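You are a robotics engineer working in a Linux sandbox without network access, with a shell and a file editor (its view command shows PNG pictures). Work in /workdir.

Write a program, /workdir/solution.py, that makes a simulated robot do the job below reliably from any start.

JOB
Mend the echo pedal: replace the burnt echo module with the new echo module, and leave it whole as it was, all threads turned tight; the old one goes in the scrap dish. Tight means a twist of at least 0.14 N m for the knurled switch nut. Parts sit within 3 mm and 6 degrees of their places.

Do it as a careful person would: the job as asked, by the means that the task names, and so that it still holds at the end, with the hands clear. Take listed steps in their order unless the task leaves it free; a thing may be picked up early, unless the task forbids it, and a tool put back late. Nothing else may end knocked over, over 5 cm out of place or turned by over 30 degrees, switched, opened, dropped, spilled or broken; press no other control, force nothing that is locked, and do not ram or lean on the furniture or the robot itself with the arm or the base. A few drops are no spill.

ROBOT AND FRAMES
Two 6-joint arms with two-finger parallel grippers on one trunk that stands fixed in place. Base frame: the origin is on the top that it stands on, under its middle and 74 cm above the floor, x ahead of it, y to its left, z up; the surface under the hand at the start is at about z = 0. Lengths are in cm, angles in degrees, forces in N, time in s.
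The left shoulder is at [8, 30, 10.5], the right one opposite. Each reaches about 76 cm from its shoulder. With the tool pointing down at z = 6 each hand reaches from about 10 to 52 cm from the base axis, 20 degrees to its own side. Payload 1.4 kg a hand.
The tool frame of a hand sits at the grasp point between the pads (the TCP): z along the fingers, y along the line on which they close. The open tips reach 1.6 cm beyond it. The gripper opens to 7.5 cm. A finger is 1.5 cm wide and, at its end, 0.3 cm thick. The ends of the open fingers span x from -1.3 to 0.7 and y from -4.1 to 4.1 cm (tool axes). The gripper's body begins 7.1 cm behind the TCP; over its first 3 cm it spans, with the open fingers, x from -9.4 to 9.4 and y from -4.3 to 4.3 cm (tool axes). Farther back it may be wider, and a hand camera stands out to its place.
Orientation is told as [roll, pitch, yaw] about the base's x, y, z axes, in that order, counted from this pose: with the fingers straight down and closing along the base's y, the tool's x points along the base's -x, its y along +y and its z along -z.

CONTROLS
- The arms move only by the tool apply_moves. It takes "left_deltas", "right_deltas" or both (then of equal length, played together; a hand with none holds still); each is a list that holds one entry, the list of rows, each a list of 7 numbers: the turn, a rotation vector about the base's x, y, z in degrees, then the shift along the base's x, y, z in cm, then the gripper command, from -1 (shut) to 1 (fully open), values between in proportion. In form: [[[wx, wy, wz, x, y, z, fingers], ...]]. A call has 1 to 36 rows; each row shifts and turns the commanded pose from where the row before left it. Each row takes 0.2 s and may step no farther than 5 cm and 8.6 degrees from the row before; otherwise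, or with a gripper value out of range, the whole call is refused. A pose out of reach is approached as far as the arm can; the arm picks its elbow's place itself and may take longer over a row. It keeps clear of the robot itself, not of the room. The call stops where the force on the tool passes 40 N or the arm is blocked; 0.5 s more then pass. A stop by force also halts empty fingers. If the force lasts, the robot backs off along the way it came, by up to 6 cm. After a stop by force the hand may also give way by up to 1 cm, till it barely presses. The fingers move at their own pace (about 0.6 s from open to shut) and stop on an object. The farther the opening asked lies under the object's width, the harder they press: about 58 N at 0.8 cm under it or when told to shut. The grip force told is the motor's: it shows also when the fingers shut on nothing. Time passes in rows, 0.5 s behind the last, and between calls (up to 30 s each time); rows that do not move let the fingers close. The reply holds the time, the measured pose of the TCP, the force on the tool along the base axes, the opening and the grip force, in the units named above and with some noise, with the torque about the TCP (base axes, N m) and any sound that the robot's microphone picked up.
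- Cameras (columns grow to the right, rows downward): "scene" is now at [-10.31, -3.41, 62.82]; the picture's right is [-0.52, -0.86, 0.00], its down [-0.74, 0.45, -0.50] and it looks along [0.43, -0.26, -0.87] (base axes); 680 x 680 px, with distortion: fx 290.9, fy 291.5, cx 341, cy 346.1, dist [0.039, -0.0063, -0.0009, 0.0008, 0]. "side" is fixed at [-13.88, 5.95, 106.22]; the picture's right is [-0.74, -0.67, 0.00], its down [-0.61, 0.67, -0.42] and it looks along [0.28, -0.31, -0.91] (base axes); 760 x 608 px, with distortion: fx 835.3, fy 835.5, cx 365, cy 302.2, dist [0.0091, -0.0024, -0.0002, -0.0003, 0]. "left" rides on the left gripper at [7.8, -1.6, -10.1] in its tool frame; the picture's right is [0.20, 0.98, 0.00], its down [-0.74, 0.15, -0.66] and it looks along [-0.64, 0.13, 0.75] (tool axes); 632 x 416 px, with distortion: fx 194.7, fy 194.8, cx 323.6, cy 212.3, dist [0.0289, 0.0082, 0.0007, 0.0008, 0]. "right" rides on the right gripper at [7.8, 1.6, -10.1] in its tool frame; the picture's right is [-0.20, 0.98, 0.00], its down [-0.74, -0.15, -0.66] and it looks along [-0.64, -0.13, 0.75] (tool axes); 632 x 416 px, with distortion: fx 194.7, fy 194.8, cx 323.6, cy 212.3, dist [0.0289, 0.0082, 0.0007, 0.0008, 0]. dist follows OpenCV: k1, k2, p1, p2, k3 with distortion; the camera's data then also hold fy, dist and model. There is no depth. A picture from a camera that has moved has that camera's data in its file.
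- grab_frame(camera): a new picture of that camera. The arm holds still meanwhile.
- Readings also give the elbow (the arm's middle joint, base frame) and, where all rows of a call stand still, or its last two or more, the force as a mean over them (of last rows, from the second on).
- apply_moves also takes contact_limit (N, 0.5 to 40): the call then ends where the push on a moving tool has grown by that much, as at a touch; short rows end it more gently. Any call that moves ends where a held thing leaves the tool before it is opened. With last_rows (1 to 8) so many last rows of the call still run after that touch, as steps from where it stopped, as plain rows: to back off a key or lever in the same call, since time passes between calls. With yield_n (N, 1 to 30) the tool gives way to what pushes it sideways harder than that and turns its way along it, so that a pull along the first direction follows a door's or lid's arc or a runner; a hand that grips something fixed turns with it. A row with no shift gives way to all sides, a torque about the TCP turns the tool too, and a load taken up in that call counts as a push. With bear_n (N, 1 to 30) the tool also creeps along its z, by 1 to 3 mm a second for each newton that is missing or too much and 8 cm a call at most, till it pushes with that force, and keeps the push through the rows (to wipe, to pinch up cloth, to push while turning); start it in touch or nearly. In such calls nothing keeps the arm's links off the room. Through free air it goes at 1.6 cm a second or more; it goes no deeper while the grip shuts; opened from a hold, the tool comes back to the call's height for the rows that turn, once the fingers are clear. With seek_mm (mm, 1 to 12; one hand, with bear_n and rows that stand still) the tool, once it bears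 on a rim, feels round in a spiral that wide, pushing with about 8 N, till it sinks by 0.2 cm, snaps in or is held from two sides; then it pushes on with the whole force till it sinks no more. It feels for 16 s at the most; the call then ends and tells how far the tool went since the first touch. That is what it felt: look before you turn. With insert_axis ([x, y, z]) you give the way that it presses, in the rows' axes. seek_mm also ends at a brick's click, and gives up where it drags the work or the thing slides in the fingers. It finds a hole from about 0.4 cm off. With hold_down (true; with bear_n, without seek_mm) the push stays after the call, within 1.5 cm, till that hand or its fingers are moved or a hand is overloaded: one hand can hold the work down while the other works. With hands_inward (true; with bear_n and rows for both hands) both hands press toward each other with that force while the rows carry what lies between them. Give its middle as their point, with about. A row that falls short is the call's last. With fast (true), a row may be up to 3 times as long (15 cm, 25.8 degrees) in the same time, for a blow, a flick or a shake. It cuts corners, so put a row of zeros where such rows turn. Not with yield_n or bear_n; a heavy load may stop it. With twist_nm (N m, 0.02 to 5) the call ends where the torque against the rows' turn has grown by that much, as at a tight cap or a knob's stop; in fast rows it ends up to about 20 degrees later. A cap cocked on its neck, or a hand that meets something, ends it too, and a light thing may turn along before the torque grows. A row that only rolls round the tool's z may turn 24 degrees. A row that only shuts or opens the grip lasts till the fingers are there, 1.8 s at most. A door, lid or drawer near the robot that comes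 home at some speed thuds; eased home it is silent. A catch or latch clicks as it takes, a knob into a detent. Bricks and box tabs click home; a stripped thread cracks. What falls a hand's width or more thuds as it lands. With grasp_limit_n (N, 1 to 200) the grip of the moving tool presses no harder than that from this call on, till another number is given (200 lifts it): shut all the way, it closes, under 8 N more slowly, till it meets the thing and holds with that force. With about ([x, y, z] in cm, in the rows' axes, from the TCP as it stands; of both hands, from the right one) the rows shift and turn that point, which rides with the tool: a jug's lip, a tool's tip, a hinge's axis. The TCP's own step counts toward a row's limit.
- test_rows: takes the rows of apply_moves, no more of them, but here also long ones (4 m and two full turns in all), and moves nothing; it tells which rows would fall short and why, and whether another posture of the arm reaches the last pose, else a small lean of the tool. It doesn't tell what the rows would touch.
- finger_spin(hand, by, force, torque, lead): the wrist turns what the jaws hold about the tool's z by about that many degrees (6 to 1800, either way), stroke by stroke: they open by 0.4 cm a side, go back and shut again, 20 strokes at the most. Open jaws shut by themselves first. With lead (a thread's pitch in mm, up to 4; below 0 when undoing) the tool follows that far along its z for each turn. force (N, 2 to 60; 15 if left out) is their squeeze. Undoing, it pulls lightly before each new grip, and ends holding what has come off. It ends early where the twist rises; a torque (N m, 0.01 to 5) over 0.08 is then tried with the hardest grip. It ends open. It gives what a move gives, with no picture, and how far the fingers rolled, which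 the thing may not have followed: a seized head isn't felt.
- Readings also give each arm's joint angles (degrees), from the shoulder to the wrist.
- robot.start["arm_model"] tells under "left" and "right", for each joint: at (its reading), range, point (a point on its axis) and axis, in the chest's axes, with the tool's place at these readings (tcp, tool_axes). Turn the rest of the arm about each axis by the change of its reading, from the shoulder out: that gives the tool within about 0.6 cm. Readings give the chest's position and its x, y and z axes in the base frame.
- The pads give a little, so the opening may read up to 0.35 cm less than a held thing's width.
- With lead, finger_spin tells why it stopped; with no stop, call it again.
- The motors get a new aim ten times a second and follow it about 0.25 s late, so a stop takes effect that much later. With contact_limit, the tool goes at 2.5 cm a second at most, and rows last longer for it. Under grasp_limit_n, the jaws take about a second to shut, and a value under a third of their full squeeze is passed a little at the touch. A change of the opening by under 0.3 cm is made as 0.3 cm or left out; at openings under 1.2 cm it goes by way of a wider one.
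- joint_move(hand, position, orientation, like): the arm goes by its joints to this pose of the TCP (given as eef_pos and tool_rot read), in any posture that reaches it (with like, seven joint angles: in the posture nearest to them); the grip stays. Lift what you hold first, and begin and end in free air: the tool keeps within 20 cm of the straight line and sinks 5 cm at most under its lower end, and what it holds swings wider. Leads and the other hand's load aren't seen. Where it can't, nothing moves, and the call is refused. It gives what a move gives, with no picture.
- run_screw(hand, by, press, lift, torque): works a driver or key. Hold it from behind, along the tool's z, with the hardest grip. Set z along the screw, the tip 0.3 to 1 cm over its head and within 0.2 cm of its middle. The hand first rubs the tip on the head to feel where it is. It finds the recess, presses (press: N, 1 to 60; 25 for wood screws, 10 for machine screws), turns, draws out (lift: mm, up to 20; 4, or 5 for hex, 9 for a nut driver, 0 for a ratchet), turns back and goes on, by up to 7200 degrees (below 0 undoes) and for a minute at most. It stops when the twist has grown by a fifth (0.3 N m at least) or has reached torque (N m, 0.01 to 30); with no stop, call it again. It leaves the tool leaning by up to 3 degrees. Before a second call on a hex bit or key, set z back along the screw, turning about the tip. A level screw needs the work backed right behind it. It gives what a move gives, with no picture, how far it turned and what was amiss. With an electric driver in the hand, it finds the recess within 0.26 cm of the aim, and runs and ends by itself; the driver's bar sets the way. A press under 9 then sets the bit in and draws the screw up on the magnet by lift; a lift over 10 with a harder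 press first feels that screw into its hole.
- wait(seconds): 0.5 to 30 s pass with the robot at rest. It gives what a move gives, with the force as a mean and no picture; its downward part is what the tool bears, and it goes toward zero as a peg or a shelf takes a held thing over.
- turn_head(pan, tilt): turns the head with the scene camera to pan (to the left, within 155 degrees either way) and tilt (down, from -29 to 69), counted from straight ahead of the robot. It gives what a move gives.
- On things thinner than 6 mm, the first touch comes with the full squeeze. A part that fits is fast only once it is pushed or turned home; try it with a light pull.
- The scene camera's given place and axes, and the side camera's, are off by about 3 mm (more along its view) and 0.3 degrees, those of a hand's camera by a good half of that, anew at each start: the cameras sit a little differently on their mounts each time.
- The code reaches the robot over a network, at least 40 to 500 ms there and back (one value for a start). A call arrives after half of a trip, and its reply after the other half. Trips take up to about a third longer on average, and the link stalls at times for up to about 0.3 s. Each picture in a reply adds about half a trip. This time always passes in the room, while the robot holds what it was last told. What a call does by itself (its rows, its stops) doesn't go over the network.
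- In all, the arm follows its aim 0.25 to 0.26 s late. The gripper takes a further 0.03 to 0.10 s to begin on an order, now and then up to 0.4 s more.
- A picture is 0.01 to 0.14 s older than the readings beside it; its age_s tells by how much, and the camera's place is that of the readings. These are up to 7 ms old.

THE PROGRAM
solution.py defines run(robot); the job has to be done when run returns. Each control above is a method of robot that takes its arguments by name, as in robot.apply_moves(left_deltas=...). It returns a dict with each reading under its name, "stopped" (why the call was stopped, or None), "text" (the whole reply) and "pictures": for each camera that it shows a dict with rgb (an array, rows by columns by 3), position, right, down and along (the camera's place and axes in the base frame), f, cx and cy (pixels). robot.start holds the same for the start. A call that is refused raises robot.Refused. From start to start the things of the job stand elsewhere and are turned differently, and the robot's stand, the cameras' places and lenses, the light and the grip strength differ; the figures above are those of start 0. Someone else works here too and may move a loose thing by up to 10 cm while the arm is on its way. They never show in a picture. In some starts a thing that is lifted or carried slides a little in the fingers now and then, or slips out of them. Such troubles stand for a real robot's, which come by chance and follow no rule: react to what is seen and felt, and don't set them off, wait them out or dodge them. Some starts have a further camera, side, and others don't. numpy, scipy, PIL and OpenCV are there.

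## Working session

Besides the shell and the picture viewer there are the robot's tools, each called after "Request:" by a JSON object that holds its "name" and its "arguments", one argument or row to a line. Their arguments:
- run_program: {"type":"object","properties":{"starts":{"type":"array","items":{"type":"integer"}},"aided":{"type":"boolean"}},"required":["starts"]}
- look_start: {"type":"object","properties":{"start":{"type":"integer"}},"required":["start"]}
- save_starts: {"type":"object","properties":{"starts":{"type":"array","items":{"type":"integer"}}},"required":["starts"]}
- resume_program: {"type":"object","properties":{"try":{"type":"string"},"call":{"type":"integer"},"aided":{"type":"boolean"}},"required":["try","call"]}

Start 0 reads:
t: 0.0
left_eef_pos: [39.87, 29.61, 10.25]
left_tool_rot: [-0.3, 1.1, -0.1]
left_force: [-0.2, -0.8, 0.0]
left_moment: [0.04, 0.01, -0.02]
left_width: 7.49
left_finger_force: 0.0
left_joint angles: [0.5, 25.8, 0.0, 78.1, 77.1, 89.7, 0.4]
left_elbow: [19.5, 29.89, 34.31]
right_eef_pos: [30.7, -29.7, 12.27]
right_tool_rot: [0.1, 1.1, -0.2]
right_force: [-0.4, 0.5, -0.1]
right_moment: [0.0, 0.05, -0.02]
right_width: 7.49
right_finger_force: 0.0
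right_joint angles: [0.5, 5.1, 0.0, 99.9, 76.0, 89.9, 0.7]
right_elbow: [10.29, -29.99, 36.8]
chest position: [-0.01, 0.01, 10.5]
chest axes: [[1.0, 0.0, 0.0], [0.0, 1.0, 0.0], [0.0, 0.0, 1.0]]
head pan, tilt: [-31.0, 60.3]
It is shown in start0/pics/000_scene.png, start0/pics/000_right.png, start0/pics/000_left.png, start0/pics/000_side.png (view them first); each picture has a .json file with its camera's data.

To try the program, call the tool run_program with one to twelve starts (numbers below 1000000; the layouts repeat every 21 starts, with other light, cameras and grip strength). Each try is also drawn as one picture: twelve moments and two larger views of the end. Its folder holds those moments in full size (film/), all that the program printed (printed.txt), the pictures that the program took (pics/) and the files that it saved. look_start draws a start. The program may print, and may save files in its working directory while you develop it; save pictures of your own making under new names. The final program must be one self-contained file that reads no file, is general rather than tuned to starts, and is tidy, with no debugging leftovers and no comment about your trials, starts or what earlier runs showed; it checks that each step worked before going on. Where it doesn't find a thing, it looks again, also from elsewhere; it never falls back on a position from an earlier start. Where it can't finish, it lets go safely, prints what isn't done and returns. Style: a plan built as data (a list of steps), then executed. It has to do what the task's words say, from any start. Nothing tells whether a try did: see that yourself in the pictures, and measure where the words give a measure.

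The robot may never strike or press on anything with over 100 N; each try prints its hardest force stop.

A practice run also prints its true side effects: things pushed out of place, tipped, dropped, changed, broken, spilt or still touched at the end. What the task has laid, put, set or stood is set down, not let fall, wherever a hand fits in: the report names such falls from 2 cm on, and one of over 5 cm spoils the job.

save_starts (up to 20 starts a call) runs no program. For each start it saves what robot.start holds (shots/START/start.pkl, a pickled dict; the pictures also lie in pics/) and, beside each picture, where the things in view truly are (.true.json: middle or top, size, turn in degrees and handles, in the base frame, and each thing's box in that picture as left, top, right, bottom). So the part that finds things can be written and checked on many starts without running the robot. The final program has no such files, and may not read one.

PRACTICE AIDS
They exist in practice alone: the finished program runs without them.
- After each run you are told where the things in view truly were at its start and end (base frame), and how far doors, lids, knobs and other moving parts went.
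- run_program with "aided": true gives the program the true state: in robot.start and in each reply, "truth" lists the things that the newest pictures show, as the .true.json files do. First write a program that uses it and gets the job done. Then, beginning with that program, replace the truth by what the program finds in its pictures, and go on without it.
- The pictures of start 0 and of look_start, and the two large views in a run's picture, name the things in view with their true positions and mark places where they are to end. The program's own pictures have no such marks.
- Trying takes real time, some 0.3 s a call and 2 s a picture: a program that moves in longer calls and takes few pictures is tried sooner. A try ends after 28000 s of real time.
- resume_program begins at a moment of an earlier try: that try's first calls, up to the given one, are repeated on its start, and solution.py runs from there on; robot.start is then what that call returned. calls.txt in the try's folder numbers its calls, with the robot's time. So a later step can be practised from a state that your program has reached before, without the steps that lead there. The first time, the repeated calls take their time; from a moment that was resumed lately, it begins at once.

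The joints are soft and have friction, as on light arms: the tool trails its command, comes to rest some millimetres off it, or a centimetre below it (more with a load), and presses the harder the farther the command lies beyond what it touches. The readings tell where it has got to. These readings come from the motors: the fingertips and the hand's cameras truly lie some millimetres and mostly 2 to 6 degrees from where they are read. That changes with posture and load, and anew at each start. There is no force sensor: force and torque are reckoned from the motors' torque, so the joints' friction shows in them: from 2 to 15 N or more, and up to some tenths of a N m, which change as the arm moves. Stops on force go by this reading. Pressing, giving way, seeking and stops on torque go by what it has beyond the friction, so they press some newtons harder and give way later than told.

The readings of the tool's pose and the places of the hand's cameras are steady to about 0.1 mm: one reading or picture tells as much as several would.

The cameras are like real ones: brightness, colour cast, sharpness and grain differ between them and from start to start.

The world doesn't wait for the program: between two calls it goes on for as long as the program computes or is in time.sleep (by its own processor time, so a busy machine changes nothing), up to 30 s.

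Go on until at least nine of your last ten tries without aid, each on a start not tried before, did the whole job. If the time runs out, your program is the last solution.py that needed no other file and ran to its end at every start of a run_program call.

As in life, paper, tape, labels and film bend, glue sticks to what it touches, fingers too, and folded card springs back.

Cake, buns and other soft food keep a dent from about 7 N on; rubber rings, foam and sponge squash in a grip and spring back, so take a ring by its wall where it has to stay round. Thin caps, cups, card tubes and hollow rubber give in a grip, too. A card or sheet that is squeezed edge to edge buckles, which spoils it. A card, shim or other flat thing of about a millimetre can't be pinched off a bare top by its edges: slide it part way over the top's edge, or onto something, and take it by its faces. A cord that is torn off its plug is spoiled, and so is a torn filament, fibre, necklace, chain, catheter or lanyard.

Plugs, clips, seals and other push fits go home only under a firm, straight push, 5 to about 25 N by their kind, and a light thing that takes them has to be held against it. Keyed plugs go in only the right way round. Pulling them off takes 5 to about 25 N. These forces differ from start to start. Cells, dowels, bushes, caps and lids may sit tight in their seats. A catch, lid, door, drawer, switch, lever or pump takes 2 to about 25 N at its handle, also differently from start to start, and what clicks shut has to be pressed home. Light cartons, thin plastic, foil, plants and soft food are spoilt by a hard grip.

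```bash
cd /workdir; ls -laR . | head -50; cat start0/pics/*.json; nproc; free -g; python3 -V
```

```text
.:
total 16
drwxr-xr-x  4 agent agent 4096 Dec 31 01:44 .
drwxr-xr-x 22 root  root  4096 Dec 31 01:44 ..
drwxr-xr-x  2 agent agent 4096 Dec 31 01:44 pics
drwxr-xr-x  3 agent agent 4096 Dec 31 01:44 start0

./pics:
total 8
drwxr-xr-x 2 agent agent 4096 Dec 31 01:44 .
drwxr-xr-x 4 agent agent 4096 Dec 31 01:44 ..

./start0:
total 12
drwxr-xr-x 3 agent agent 4096 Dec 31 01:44 .
drwxr-xr-x 4 agent agent 4096 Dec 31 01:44 ..
drwxr-xr-x 2 agent agent 4096 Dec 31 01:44 pics

./start0/pics:
total 2100
drwxr-xr-x 2 agent agent   4096 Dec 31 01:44 .
drwxr-xr-x 3 agent agent   4096 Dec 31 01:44 ..
-rw-r--r-- 1 agent agent    273 Jan  1  1970 000_left.json
-rw-r--r-- 1 agent agent 346766 Jan  1  1970 000_left.png
-rw-r--r-- 1 agent agent    272 Jan  1  1970 000_right.json
-rw-r--r-- 1 agent agent 333330 Jan  1  1970 000_right.png
-rw-r--r-- 1 agent agent    273 Jan  1  1970 000_scene.json
-rw-r--r-- 1 agent agent 755925 Jan  1  1970 000_scene.png
-rw-r--r-- 1 agent agent    276 Jan  1  1970 000_side.json
-rw-r--r-- 1 agent agent 681299 Jan  1  1970 000_side.png
{"position": [32.32, 27.97, 20.56], "right": [-0.2022, 0.9794, -0.0004], "down": [0.7509, 0.1553, 0.6419], "along": [0.6286, 0.1296, -0.7668], "f": 194.7, "cx": 323.6, "cy": 212.3, "fy": 194.8, "dist": [0.0289, 0.0082, 0.0007, 0.0008, 0], "model": "radial", "age_s": 0.108}{"position": [23.11, -28.1, 22.44], "right": [0.2056, 0.9786, -0.002], "down": [0.7504, -0.1563, 0.6423], "along": [0.6282, -0.1336, -0.7665], "f": 194.7, "cx": 323.6, "cy": 212.3, "fy": 194.8, "dist": [0.0289, 0.0082, 0.0007, 0.0008, 0], "model": "radial", "age_s": 0.09}{"position": [-10.31, -3.41, 62.82], "right": [-0.515, -0.8572, 0.0], "down": [-0.7443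, 0.4472, -0.496], "along": [0.4252, -0.2555, -0.8683], "f": 290.9, "cx": 341.0, "cy": 346.1, "fy": 291.5, "dist": [0.039, -0.0063, -0.0009, 0.0008, 0], "model": "radial", "age_s": 0.089}{"position": [-13.88, 5.95, 106.22], "right": [-0.7419, -0.6705, 0.0], "down": [-0.6083, 0.6731, -0.4206], "along": [0.282, -0.3121, -0.9072], "f": 835.3, "cx": 365.0, "cy": 302.2, "fy": 835.5, "dist": [0.0091, -0.0024, -0.0002, -0.0003, 0], "model": "radial", "age_s": 0.091}2
               total        used        free      shared  buff/cache   available
Mem:               3           0           3           0           0           3
Swap:              0           0           0
Python 3.13.15
```

View /workdir/start0/pics/000_scene.png

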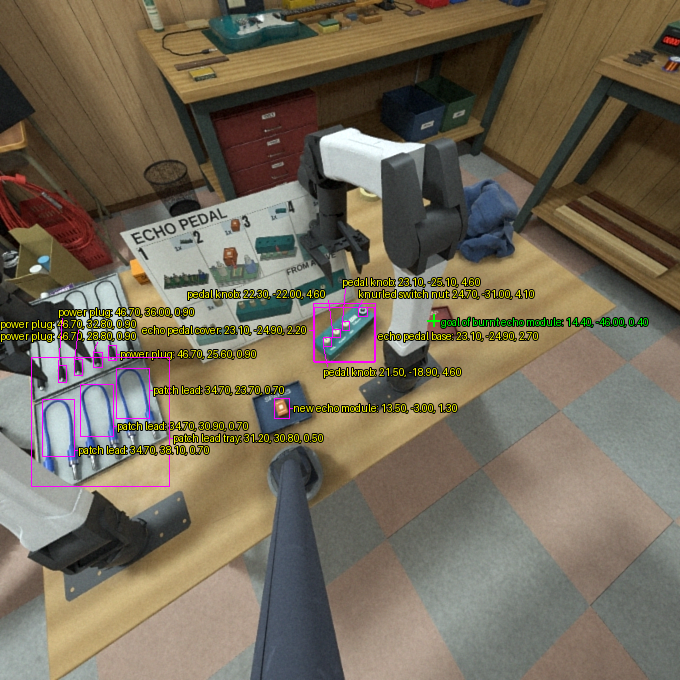

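View /workdir/start0/pics/000_right.png

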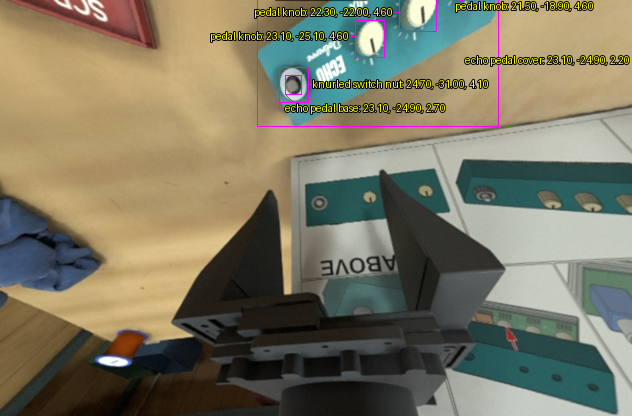

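View /workdir/start0/pics/000_left.png

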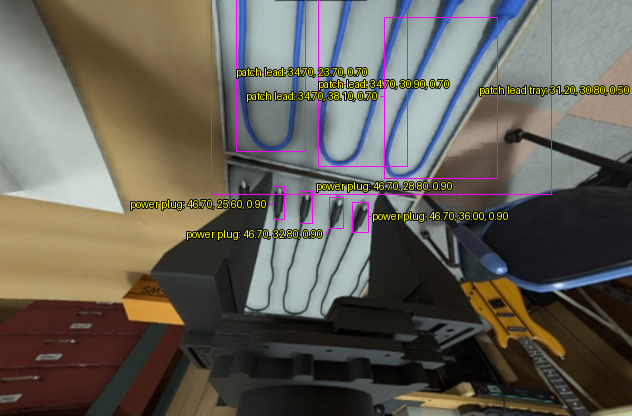

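View /workdir/start0/pics/000_side.png

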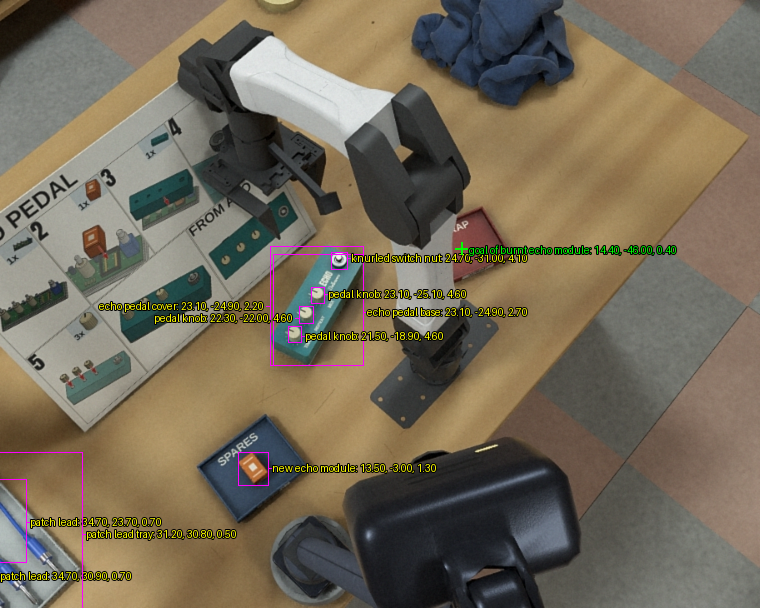

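Request:
{"name": "save_starts", "arguments": {
  "starts": [0,1,2,3,4,5,6,7,8,9,10,11,12,13,14,15,16,17,18,19]
}}

```text
shots/0: start.pkl, pics/000_scene.true.json, pics/000_right.true.json, pics/000_left.true.json, pics/000_side.true.json
shots/1: start.pkl, pics/000_scene.true.json, pics/000_right.true.json, pics/000_left.true.json, pics/000_side.true.json
shots/2: start.pkl, pics/000_scene.true.json, pics/000_right.true.json, pics/000_left.true.json, pics/000_side.true.json
shots/3: start.pkl, pics/000_scene.true.json, pics/000_right.true.json, pics/000_left.true.json, pics/000_side.true.json
shots/4: start.pkl, pics/000_scene.true.json, pics/000_right.true.json, pics/000_left.true.json, pics/000_side.true.json
shots/5: start.pkl, pics/000_scene.true.json, pics/000_right.true.json, pics/000_left.true.json, pics/000_side.true.json
shots/6: start.pkl, pics/000_scene.true.json, pics/000_right.true.json, pics/000_left.true.json, pics/000_side.true.json
shots/7: start.pkl, pics/000_scene.true.json, pics/000_right.true.json, pics/000_left.true.json, pics/000_side.true.json
shots/8: start.pkl, pics/000_scene.true.json, pics/000_right.true.json, pics/000_left.true.json, pics/000_side.true.json
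shots/9: start.pkl, pics/000_scene.true.json, pics/000_right.true.json, pics/000_left.true.json, pics/000_side.true.json
shots/10: start.pkl, pics/000_scene.true.json, pics/000_right.true.json, pics/000_left.true.json, pics/000_side.true.json
shots/11: start.pkl, pics/000_scene.true.json, pics/000_right.true.json, pics/000_left.true.json, pics/000_side.true.json
shots/12: start.pkl, pics/000_scene.true.json, pics/000_right.true.json, pics/000_left.true.json, pics/000_side.true.json
shots/13: start.pkl, pics/000_scene.true.json, pics/000_right.true.json, pics/000_left.true.json, pics/000_side.true.json
shots/14: start.pkl, pics/000_scene.true.json, pics/000_right.true.json, pics/000_left.true.json, pics/000_side.true.json
shots/15: start.pkl, pics/000_scene.true.json, pics/000_right.true.json, pics/000_left.true.json, pics/000_side.true.json
shots/16: start.pkl, pics/000_scene.true.json, pics/000_right.true.json, pics/000_left.true.json, pics/000_side.true.json
shots/17: start.pkl, pics/000_scene.true.json, pics/000_right.true.json, pics/000_left.true.json, pics/000_side.true.json
shots/18: start.pkl, pics/000_scene.true.json, pics/000_right.true.json, pics/000_left.true.json, pics/000_side.true.json
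shots/19: start.pkl, pics/000_scene.true.json, pics/000_right.true.json, pics/000_left.true.json, pics/000_side.true.json
```

```bash
cd /workdir; ls shots/0 shots/0/pics; for c in scene right left side; do echo $c; cat shots/0/pics/000_$c.true.json; echo; done; python3 -c "
import pickle
d=pickle.load(open('shots/0/start.pkl','rb'))
for k,v in d.items():
    if k=='pictures':
        for c,p in v.items(): print(c,{a:(b.shape if a=='rgb' else b) for a,b in p.items()})
    else: print(k,repr(v))
"; pip list 2>/dev/null
```

```text
shots/0:
pics
start.pkl

shots/0/pics:
000_left.json
000_left.png
000_left.true.json
000_right.json
000_right.png
000_right.true.json
000_scene.json
000_scene.png
000_scene.true.json
000_side.json
000_side.png
000_side.true.json
scene
{"time_s": 0.0, "things": [{"name": "echo pedal base", "centre": [23.1, -24.9, 2.7], "size": [16.0, 5.8, 5.3], "yaw": -75.0, "tilt": 0, "foot_top_z": [0.0, 5.3], "box": [314, 307, 374, 362]}, {"name": "echo pedal cover", "centre": [23.1, -24.9, 2.2], "size": [16.0, 5.8, 3.1], "yaw": -75.0, "tilt": 0, "foot_top_z": [0.6, 3.7], "box": [313, 303, 375, 361]}, {"name": "new echo module", "centre": [13.5, -3.0, 1.3], "size": [2.2, 3.4, 1.8], "yaw": -99.0, "tilt": 0, "foot_top_z": [0.4, 2.2], "box": [274, 398, 289, 418]}, {"name": "knurled switch nut", "centre": [24.7, -31.0, 4.1], "size": [2.2, 2.2, 0.9], "yaw": -75.0, "tilt": 0, "foot_top_z": [3.7, 4.6], "box": [358, 307, 367, 316]}, {"name": "pedal knob", "centre": [21.5, -18.9, 4.6], "size": [1.7, 1.7, 1.6], "yaw": -75.0, "tilt": 0, "foot_top_z": [3.8, 5.4], "box": [323, 337, 331, 346]}, {"name": "pedal knob", "centre": [22.3, -22.0, 4.6], "size": [1.7, 1.7, 1.6], "yaw": -75.0, "tilt": 0, "foot_top_z": [3.8, 5.4], "box": [332, 329, 340, 337]}, {"name": "pedal knob",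 "centre": [23.1, -25.1, 4.6], "size": [1.7, 1.7, 1.6], "yaw": -75.0, "tilt": 0, "foot_top_z": [3.8, 5.4], "box": [342, 321, 349, 330]}, {"name": "scrap dish", "top": [14.4, -46.0, 0.4], "size": [10.2, 8.2], "yaw": -113.0}, {"name": "patch lead", "centre": [34.7, 30.9, 0.7], "corners": [[39.9, 29.8, 0.6], [39.9, 32.5, 0.6], [28.3, 32.8, 1.0], [28.3, 28.8, 1.0]], "top_z": 1.0, "box": [80, 384, 113, 436]}, {"name": "power plug", "centre": [46.7, 28.8, 0.9], "size": [1.1, 1.1, 4.6], "yaw": -90.0, "tilt": 91, "foot_top_z": [0.4, 1.5], "box": [93, 352, 102, 367]}, {"name": "power plug", "centre": [46.7, 32.8, 0.9], "size": [1.1, 1.1, 4.6], "yaw": -90.0, "tilt": 91, "foot_top_z": [0.3, 1.5], "box": [74, 359, 82, 375]}, {"name": "power plug", "centre": [46.7, 25.6, 0.9], "size": [1.1, 1.1, 4.6], "yaw": -90.0, "tilt": 91, "foot_top_z": [0.3, 1.5], "box": [108, 345, 116, 360]}, {"name": "patch lead", "centre": [34.7, 23.7, 0.7], "corners": [[39.9, 22.6, 0.6], [39.9, 25.3, 0.6], [28.3, 25.6, 1.0], [28.3, 21.6, 1.0]], "top_z": 1.0, "box": [116, 368, 149, 418]}, {"name": "power plug", "centre": [46.7, 36.0, 0.9], "size": [1.1, 1.1, 4.6], "yaw": -90.0, "tilt": 91, "foot_top_z": [0.4, 1.5], "box": [58, 365, 66, 382]}, {"name": "patch lead tray", "centre": [31.2, 30.8, 0.5], "size": [22.4, 21.5, 1.0], "yaw": -90.0, "tilt": 0, "foot_top_z": [0.0, 1.0], "box": [31, 357, 169, 486]}, {"name": "patch lead", "centre": [34.7, 38.1, 0.7], "corners": [[39.9, 37.0, 0.6], [39.9, 39.7, 0.6], [28.3, 40.0, 1.0], [28.3, 36.0, 1.0]], "top_z": 1.0, "box": [42, 399, 74, 456]}]}
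right
{"time_s": 0.0, "things": [{"name": "echo pedal base", "centre": [23.1, -24.9, 2.7], "size": [16.0, 5.8, 5.3], "yaw": -75.0, "tilt": 0, "foot_top_z": [0.0, 5.3], "box": [285, 75, 301, 94]}, {"name": "echo pedal cover", "centre": [23.1, -24.9, 2.2], "size": [16.0, 5.8, 3.1], "yaw": -75.0, "tilt": 0, "foot_top_z": [0.6, 3.7], "box": [257, -7, 498, 126]}, {"name": "new echo module", "centre": [13.5, -3.0, 1.3], "size": [2.2, 3.4, 1.8], "yaw": -99.0, "tilt": 0, "foot_top_z": [0.4, 2.2]}, {"name": "knurled switch nut", "centre": [24.7, -31.0, 4.1], "size": [2.2, 2.2, 0.9], "yaw": -75.0, "tilt": 0, "foot_top_z": [3.7, 4.6], "box": [279, 67, 308, 102]}, {"name": "pedal knob", "centre": [21.5, -18.9, 4.6], "size": [1.7, 1.7, 1.6], "yaw": -75.0, "tilt": 0, "foot_top_z": [3.8, 5.4], "box": [455, -5, 470, -1]}, {"name": "pedal knob", "centre": [22.3, -22.0, 4.6], "size": [1.7, 1.7, 1.6], "yaw": -75.0, "tilt": 0, "foot_top_z": [3.8, 5.4], "box": [399, -3, 436, 31]}, {"name": "pedal knob", "centre": [23.1, -25.1, 4.6], "size": [1.7, 1.7, 1.6], "yaw": -75.0, "tilt": 0, "foot_top_z": [3.8, 5.4], "box": [355, 20, 384, 57]}, {"name": "scrap dish", "top": [14.4, -46.0, 0.4], "size": [10.2, 8.2], "yaw": -113.0}, {"name": "patch lead", "centre": [34.7, 30.9, 0.7], "corners": [[39.9, 29.8, 0.6], [39.9, 32.5, 0.6], [28.3, 32.8, 1.0], [28.3, 28.8, 1.0]], "top_z": 1.0}, {"name": "power plug", "centre": [46.7, 28.8, 0.9], "size": [1.1, 1.1, 4.6], "yaw": -90.0, "tilt": 91, "foot_top_z": [0.4, 1.5]}, {"name": "power plug", "centre": [46.7, 32.8, 0.9], "size": [1.1, 1.1, 4.6], "yaw": -90.0, "tilt": 91, "foot_top_z": [0.3, 1.5]}, {"name": "power plug", "centre": [46.7, 25.6, 0.9], "size": [1.1, 1.1, 4.6], "yaw": -90.0, "tilt": 91, "foot_top_z": [0.3, 1.5]}, {"name": "patch lead", "centre": [34.7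, 23.7, 0.7], "corners": [[39.9, 22.6, 0.6], [39.9, 25.3, 0.6], [28.3, 25.6, 1.0], [28.3, 21.6, 1.0]], "top_z": 1.0}, {"name": "power plug", "centre": [46.7, 36.0, 0.9], "size": [1.1, 1.1, 4.6], "yaw": -90.0, "tilt": 91, "foot_top_z": [0.4, 1.5]}, {"name": "patch lead tray", "centre": [31.2, 30.8, 0.5], "size": [22.4, 21.5, 1.0], "yaw": -90.0, "tilt": 0, "foot_top_z": [0.0, 1.0]}, {"name": "patch lead", "centre": [34.7, 38.1, 0.7], "corners": [[39.9, 37.0, 0.6], [39.9, 39.7, 0.6], [28.3, 40.0, 1.0], [28.3, 36.0, 1.0]], "top_z": 1.0}]}
left
{"time_s": 0.0, "things": [{"name": "echo pedal base", "centre": [23.1, -24.9, 2.7], "size": [16.0, 5.8, 5.3], "yaw": -75.0, "tilt": 0, "foot_top_z": [0.0, 5.3]}, {"name": "echo pedal cover", "centre": [23.1, -24.9, 2.2], "size": [16.0, 5.8, 3.1], "yaw": -75.0, "tilt": 0, "foot_top_z": [0.6, 3.7]}, {"name": "new echo module", "centre": [13.5, -3.0, 1.3], "size": [2.2, 3.4, 1.8], "yaw": -99.0, "tilt": 0, "foot_top_z": [0.4, 2.2]}, {"name": "knurled switch nut", "centre": [24.7, -31.0, 4.1], "size": [2.2, 2.2, 0.9], "yaw": -75.0, "tilt": 0, "foot_top_z": [3.7, 4.6]}, {"name": "pedal knob", "centre": [21.5, -18.9, 4.6], "size": [1.7, 1.7, 1.6], "yaw": -75.0, "tilt": 0, "foot_top_z": [3.8, 5.4]}, {"name": "pedal knob", "centre": [22.3, -22.0, 4.6], "size": [1.7, 1.7, 1.6], "yaw": -75.0, "tilt": 0, "foot_top_z": [3.8, 5.4]}, {"name": "pedal knob", "centre": [23.1, -25.1, 4.6], "size": [1.7, 1.7, 1.6], "yaw": -75.0, "tilt": 0, "foot_top_z": [3.8, 5.4]}, {"name": "scrap dish", "top": [14.4, -46.0, 0.4], "size": [10.2, 8.2], "yaw": -113.0}, {"name": "patch lead", "centre": [34.7, 30.9, 0.7], "corners": [[39.9, 29.8, 0.6], [39.9, 32.5, 0.6], [28.3, 32.8, 1.0], [28.3, 28.8, 1.0]], "top_z": 1.0, "box": [318, -1, 407, 166]}, {"name": "power plug",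 "centre": [46.7, 28.8, 0.9], "size": [1.1, 1.1, 4.6], "yaw": -90.0, "tilt": 91, "foot_top_z": [0.4, 1.5], "box": [299, 191, 312, 223]}, {"name": "power plug", "centre": [46.7, 32.8, 0.9], "size": [1.1, 1.1, 4.6], "yaw": -90.0, "tilt": 91, "foot_top_z": [0.3, 1.5], "box": [329, 197, 343, 228]}, {"name": "power plug", "centre": [46.7, 25.6, 0.9], "size": [1.1, 1.1, 4.6], "yaw": -90.0, "tilt": 91, "foot_top_z": [0.3, 1.5], "box": [273, 186, 284, 219]}, {"name": "patch lead", "centre": [34.7, 23.7, 0.7], "corners": [[39.9, 22.6, 0.6], [39.9, 25.3, 0.6], [28.3, 25.6, 1.0], [28.3, 21.6, 1.0]], "top_z": 1.0, "box": [236, -1, 305, 151]}, {"name": "power plug", "centre": [46.7, 36.0, 0.9], "size": [1.1, 1.1, 4.6], "yaw": -90.0, "tilt": 91, "foot_top_z": [0.4, 1.5], "box": [352, 202, 368, 232]}, {"name": "patch lead tray", "centre": [31.2, 30.8, 0.5], "size": [22.4, 21.5, 1.0], "yaw": -90.0, "tilt": 0, "foot_top_z": [0.0, 1.0], "box": [211, -12, 551, 194]}, {"name": "patch lead", "centre": [34.7, 38.1, 0.7], "corners": [[39.9, 37.0, 0.6], [39.9, 39.7, 0.6], [28.3, 40.0, 1.0], [28.3, 36.0, 1.0]], "top_z": 1.0, "box": [384, 17, 497, 178]}]}
side
{"time_s": 0.0, "things": [{"name": "echo pedal base", "centre": [23.1, -24.9, 2.7], "size": [16.0, 5.8, 5.3], "yaw": -75.0, "tilt": 0, "foot_top_z": [0.0, 5.3], "box": [273, 254, 363, 365]}, {"name": "echo pedal cover", "centre": [23.1, -24.9, 2.2], "size": [16.0, 5.8, 3.1], "yaw": -75.0, "tilt": 0, "foot_top_z": [0.6, 3.7], "box": [270, 246, 363, 365]}, {"name": "new echo module", "centre": [13.5, -3.0, 1.3], "size": [2.2, 3.4, 1.8], "yaw": -99.0, "tilt": 0, "foot_top_z": [0.4, 2.2], "box": [238, 452, 268, 485]}, {"name": "knurled switch nut", "centre": [24.7, -31.0, 4.1], "size": [2.2, 2.2, 0.9], "yaw": -75.0, "tilt": 0, "foot_top_z": [3.7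, 4.6], "box": [331, 252, 347, 269]}, {"name": "pedal knob", "centre": [21.5, -18.9, 4.6], "size": [1.7, 1.7, 1.6], "yaw": -75.0, "tilt": 0, "foot_top_z": [3.8, 5.4], "box": [288, 326, 301, 342]}, {"name": "pedal knob", "centre": [22.3, -22.0, 4.6], "size": [1.7, 1.7, 1.6], "yaw": -75.0, "tilt": 0, "foot_top_z": [3.8, 5.4], "box": [299, 306, 313, 323]}, {"name": "pedal knob", "centre": [23.1, -25.1, 4.6], "size": [1.7, 1.7, 1.6], "yaw": -75.0, "tilt": 0, "foot_top_z": [3.8, 5.4], "box": [311, 287, 324, 303]}, {"name": "scrap dish", "top": [14.4, -46.0, 0.4], "size": [10.2, 8.2], "yaw": -113.0}, {"name": "patch lead", "centre": [34.7, 30.9, 0.7], "corners": [[39.9, 29.8, 0.6], [39.9, 32.5, 0.6], [28.3, 32.8, 1.0], [28.3, 28.8, 1.0]], "top_z": 1.0, "box": [-32, 567, -22, 582]}, {"name": "power plug", "centre": [46.7, 28.8, 0.9], "size": [1.1, 1.1, 4.6], "yaw": -90.0, "tilt": 91, "foot_top_z": [0.4, 1.5]}, {"name": "power plug", "centre": [46.7, 32.8, 0.9], "size": [1.1, 1.1, 4.6], "yaw": -90.0, "tilt": 91, "foot_top_z": [0.3, 1.5]}, {"name": "power plug", "centre": [46.7, 25.6, 0.9], "size": [1.1, 1.1, 4.6], "yaw": -90.0, "tilt": 91, "foot_top_z": [0.3, 1.5]}, {"name": "patch lead", "centre": [34.7, 23.7, 0.7], "corners": [[39.9, 22.6, 0.6], [39.9, 25.3, 0.6], [28.3, 25.6, 1.0], [28.3, 21.6, 1.0]], "top_z": 1.0, "box": [-32, 479, 26, 562]}, {"name": "power plug", "centre": [46.7, 36.0, 0.9], "size": [1.1, 1.1, 4.6], "yaw": -90.0, "tilt": 91, "foot_top_z": [0.4, 1.5]}, {"name": "patch lead tray", "centre": [31.2, 30.8, 0.5], "size": [22.4, 21.5, 1.0], "yaw": -90.0, "tilt": 0, "foot_top_z": [0.0, 1.0], "box": [-32, 452, 82, 619]}, {"name": "patch lead", "centre": [34.7, 38.1, 0.7], "corners": [[39.9, 37.0, 0.6], [39.9, 39.7, 0.6], [28.3, 40.0, 1.0], [28.3, 36.0, 1.0]], "top_z":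 1.0}]}
stopped None
text 't: 0.0\nleft_eef_pos: [39.87, 29.61, 10.25]\nleft_tool_rot: [-0.3, 1.1, -0.1]\nleft_force: [-0.2, -0.8, 0.0]\nleft_moment: [0.04, 0.01, -0.02]\nleft_width: 7.49\nleft_finger_force: 0.0\nleft_joint angles: [0.5, 25.8, 0.0, 78.1, 77.1, 89.7, 0.4]\nleft_elbow: [19.5, 29.89, 34.31]\nright_eef_pos: [30.7, -29.7, 12.27]\nright_tool_rot: [0.1, 1.1, -0.2]\nright_force: [-0.4, 0.5, -0.1]\nright_moment: [0.0, 0.05, -0.02]\nright_width: 7.49\nright_finger_force: 0.0\nright_joint angles: [0.5, 5.1, 0.0, 99.9, 76.0, 89.9, 0.7]\nright_elbow: [10.29, -29.99, 36.8]\nchest position: [-0.01, 0.01, 10.5]\nchest axes: [[1.0, 0.0, 0.0], [0.0, 1.0, 0.0], [0.0, 0.0, 1.0]]\nhead pan, tilt: [-31.0, 60.3]'
t 0.0
left_eef_pos [39.87, 29.61, 10.25]
left_tool_rot [-0.3, 1.1, -0.1]
left_force [-0.2, -0.8, 0.0]
left_moment [0.04, 0.01, -0.02]
left_width 7.49
left_finger_force 0.0
left_joint angles [0.5, 25.8, 0.0, 78.1, 77.1, 89.7, 0.4]
left_elbow [19.5, 29.89, 34.31]
right_eef_pos [30.7, -29.7, 12.27]
right_tool_rot [0.1, 1.1, -0.2]
right_force [-0.4, 0.5, -0.1]
right_moment [0.0, 0.05, -0.02]
right_width 7.49
right_finger_force 0.0
right_joint angles [0.5, 5.1, 0.0, 99.9, 76.0, 89.9, 0.7]
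right_elbow [10.29, -29.99, 36.8]
chest position [-0.01, 0.01, 10.5]
chest axes [[1.0, 0.0, 0.0], [0.0, 1.0, 0.0], [0.0, 0.0, 1.0]]
head pan, tilt [-31.0, 60.3]
scene {'position': array([-10.31,  -3.41,  62.82]), 'right': array([-0.515 , -0.8572,  0.    ]), 'down': array([-0.7443,  0.4472, -0.496 ]), 'along': array([ 0.4252, -0.2555, -0.8683]), 'f': 290.9, 'cx': 341.0, 'cy': 346.1, 'fy': 291.5, 'dist': array([ 0.039 , -0.0063, -0.0009,  0.0008,  0.    ]), 'model': 'radial', 'age_s': 0.089, 'rgb': (680, 680, 3)}
right {'position': array([ 23.11, -28.1 ,  22.44]), 'right': array([ 0.2056,  0.9786, -0.002 ]), 'down': array([ 0.7504, -0.1563,  0.6423]), 'along': array([ 0.6282, -0.1336, -0.7665]), 'f': 194.7, 'cx': 323.6, 'cy': 212.3, 'fy': 194.8, 'dist': array([0.0289, 0.0082, 0.0007, 0.0008, 0.    ]), 'model': 'radial', 'age_s': 0.09, 'rgb': (416, 632, 3)}
left {'position': array([32.32, 27.97, 20.56]), 'right': array([-2.022e-01,  9.794e-01, -4.000e-04]), 'down': array([0.7509, 0.1553, 0.6419]), 'along': array([ 0.6286,  0.1296, -0.7668]), 'f': 194.7, 'cx': 323.6, 'cy': 212.3, 'fy': 194.8, 'dist': array([0.0289, 0.0082, 0.0007, 0.0008, 0.    ]), 'model': 'radial', 'age_s': 0.108, 'rgb': (416, 632, 3)}
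side {'position': array([-13.88,   5.95, 106.22]), 'right': array([-0.7419, -0.6705,  0.    ]), 'down': array([-0.6083,  0.6731, -0.4206]), 'along': array([ 0.282 , -0.3121, -0.9072]), 'f': 835.3, 'cx': 365.0, 'cy': 302.2, 'fy': 835.5, 'dist': array([ 0.0091, -0.0024, -0.0002, -0.0003,  0.    ]), 'model': 'radial', 'age_s': 0.091, 'rgb': (608, 760, 3)}
arm_model {'left': {'at': [0.47, 25.81, 0.01, 78.12, 77.15, 89.73, 0.39], 'range': [[-148.0, 173.0], [-88.0, 118.0], [0.0, 0.0], [2.0, 175.0], [-88.0, 88.0], [2.0, 178.0], [-118.0, 118.0]], 'point': [[6.0, 30.0, -4.09], [8.0, 29.98, 0.0], [8.0, 29.98, 0.0], [19.49, 29.89, 23.77], [44.72, 29.68, 23.7], [48.53, 29.65, 16.22], [44.51, 29.67, 12.77]], 'axis': [[0.0, 0.0, -1.0], [0.0082, 1.0, 0.0], [0.0, 0.0, 0.0], [0.0082, 1.0, 0.0], [0.0082, 1.0, 0.0], [0.9998, -0.0082, -0.0188], [0.0188, 0.0045, 0.9998]], 'slides': [False, False, False, False, False, False, False], 'tcp': [39.87, 29.61, -0.25], 'tool_axes': [[-0.9998, 0.0014, 0.0188], [0.0013, 1.0, -0.0045], [-0.0188, -0.0045, -0.9998]]}, 'right': {'at': [0.5, 5.09, 0.0, 99.95, 76.04, 89.91, 0.71], 'range': [[-148.0, 173.0], [-88.0, 118.0], [0.0, 0.0], [2.0, 175.0], [-88.0, 88.0], [2.0, 178.0], [-118.0, 118.0]], 'point': [[6.0, -30.0, -4.09], [8.0, -29.98, 0.0], [8.0, -29.98, 0.0], [10.34, -29.96, 26.3], [35.56, -29.74, 25.74], [39.37, -29.71, 18.26], [35.35, -29.74, 14.81]], 'axis': [[0.0, 0.0, 1.0], [-0.0087, 1.0, 0.0], [0.0, 0.0, 0.0], [-0.0087, 1.0, 0.0], [-0.0087, 1.0, 0.0], [-0.9998, -0.0087, 0.0187], [-0.0188, 0.0014, -0.9998]], 'slides': [False, False, False, False, False, False, False], 'tcp': [30.71, -29.7, 1.79], 'tool_axes': [[-0.9998, 0.0038, 0.0188], [0.0038, 1.0, 0.0013], [-0.0188, 0.0014, -0.9998]]}}
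```

Request:
{"name": "save_starts", "arguments": {
  "starts": [20,21,22,23,24,25,26,27,28,29,30,31,32,33,34,35,36,37,38,39]
}}

```text
shots/20: start.pkl, pics/000_scene.true.json, pics/000_right.true.json, pics/000_left.true.json, pics/000_side.true.json
shots/21: start.pkl, pics/000_scene.true.json, pics/000_right.true.json, pics/000_left.true.json, pics/000_side.true.json
shots/22: start.pkl, pics/000_scene.true.json, pics/000_right.true.json, pics/000_left.true.json, pics/000_side.true.json
shots/23: start.pkl, pics/000_scene.true.json, pics/000_right.true.json, pics/000_left.true.json, pics/000_side.true.json
shots/24: start.pkl, pics/000_scene.true.json, pics/000_right.true.json, pics/000_left.true.json, pics/000_side.true.json
shots/25: start.pkl, pics/000_scene.true.json, pics/000_right.true.json, pics/000_left.true.json, pics/000_side.true.json
shots/26: start.pkl, pics/000_scene.true.json, pics/000_right.true.json, pics/000_left.true.json, pics/000_side.true.json
shots/27: start.pkl, pics/000_scene.true.json, pics/000_right.true.json, pics/000_left.true.json, pics/000_side.true.json
shots/28: start.pkl, pics/000_scene.true.json, pics/000_right.true.json, pics/000_left.true.json, pics/000_side.true.json
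shots/29: start.pkl, pics/000_scene.true.json, pics/000_right.true.json, pics/000_left.true.json, pics/000_side.true.json
shots/30: start.pkl, pics/000_scene.true.json, pics/000_right.true.json, pics/000_left.true.json, pics/000_side.true.json
shots/31: start.pkl, pics/000_scene.true.json, pics/000_right.true.json, pics/000_left.true.json, pics/000_side.true.json
shots/32: start.pkl, pics/000_scene.true.json, pics/000_right.true.json, pics/000_left.true.json, pics/000_side.true.json
shots/33: start.pkl, pics/000_scene.true.json, pics/000_right.true.json, pics/000_left.true.json, pics/000_side.true.json
shots/34: start.pkl, pics/000_scene.true.json, pics/000_right.true.json, pics/000_left.true.json, pics/000_side.true.json
shots/35: start.pkl, pics/000_scene.true.json, pics/000_right.true.json, pics/000_left.true.json, pics/000_side.true.json
shots/36: start.pkl, pics/000_scene.true.json, pics/000_right.true.json, pics/000_left.true.json, pics/000_side.true.json
shots/37: start.pkl, pics/000_scene.true.json, pics/000_right.true.json, pics/000_left.true.json, pics/000_side.true.json
shots/38: start.pkl, pics/000_scene.true.json, pics/000_right.true.json, pics/000_left.true.json, pics/000_side.true.json
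shots/39: start.pkl, pics/000_scene.true.json, pics/000_right.true.json, pics/000_left.true.json, pics/000_side.true.json
```

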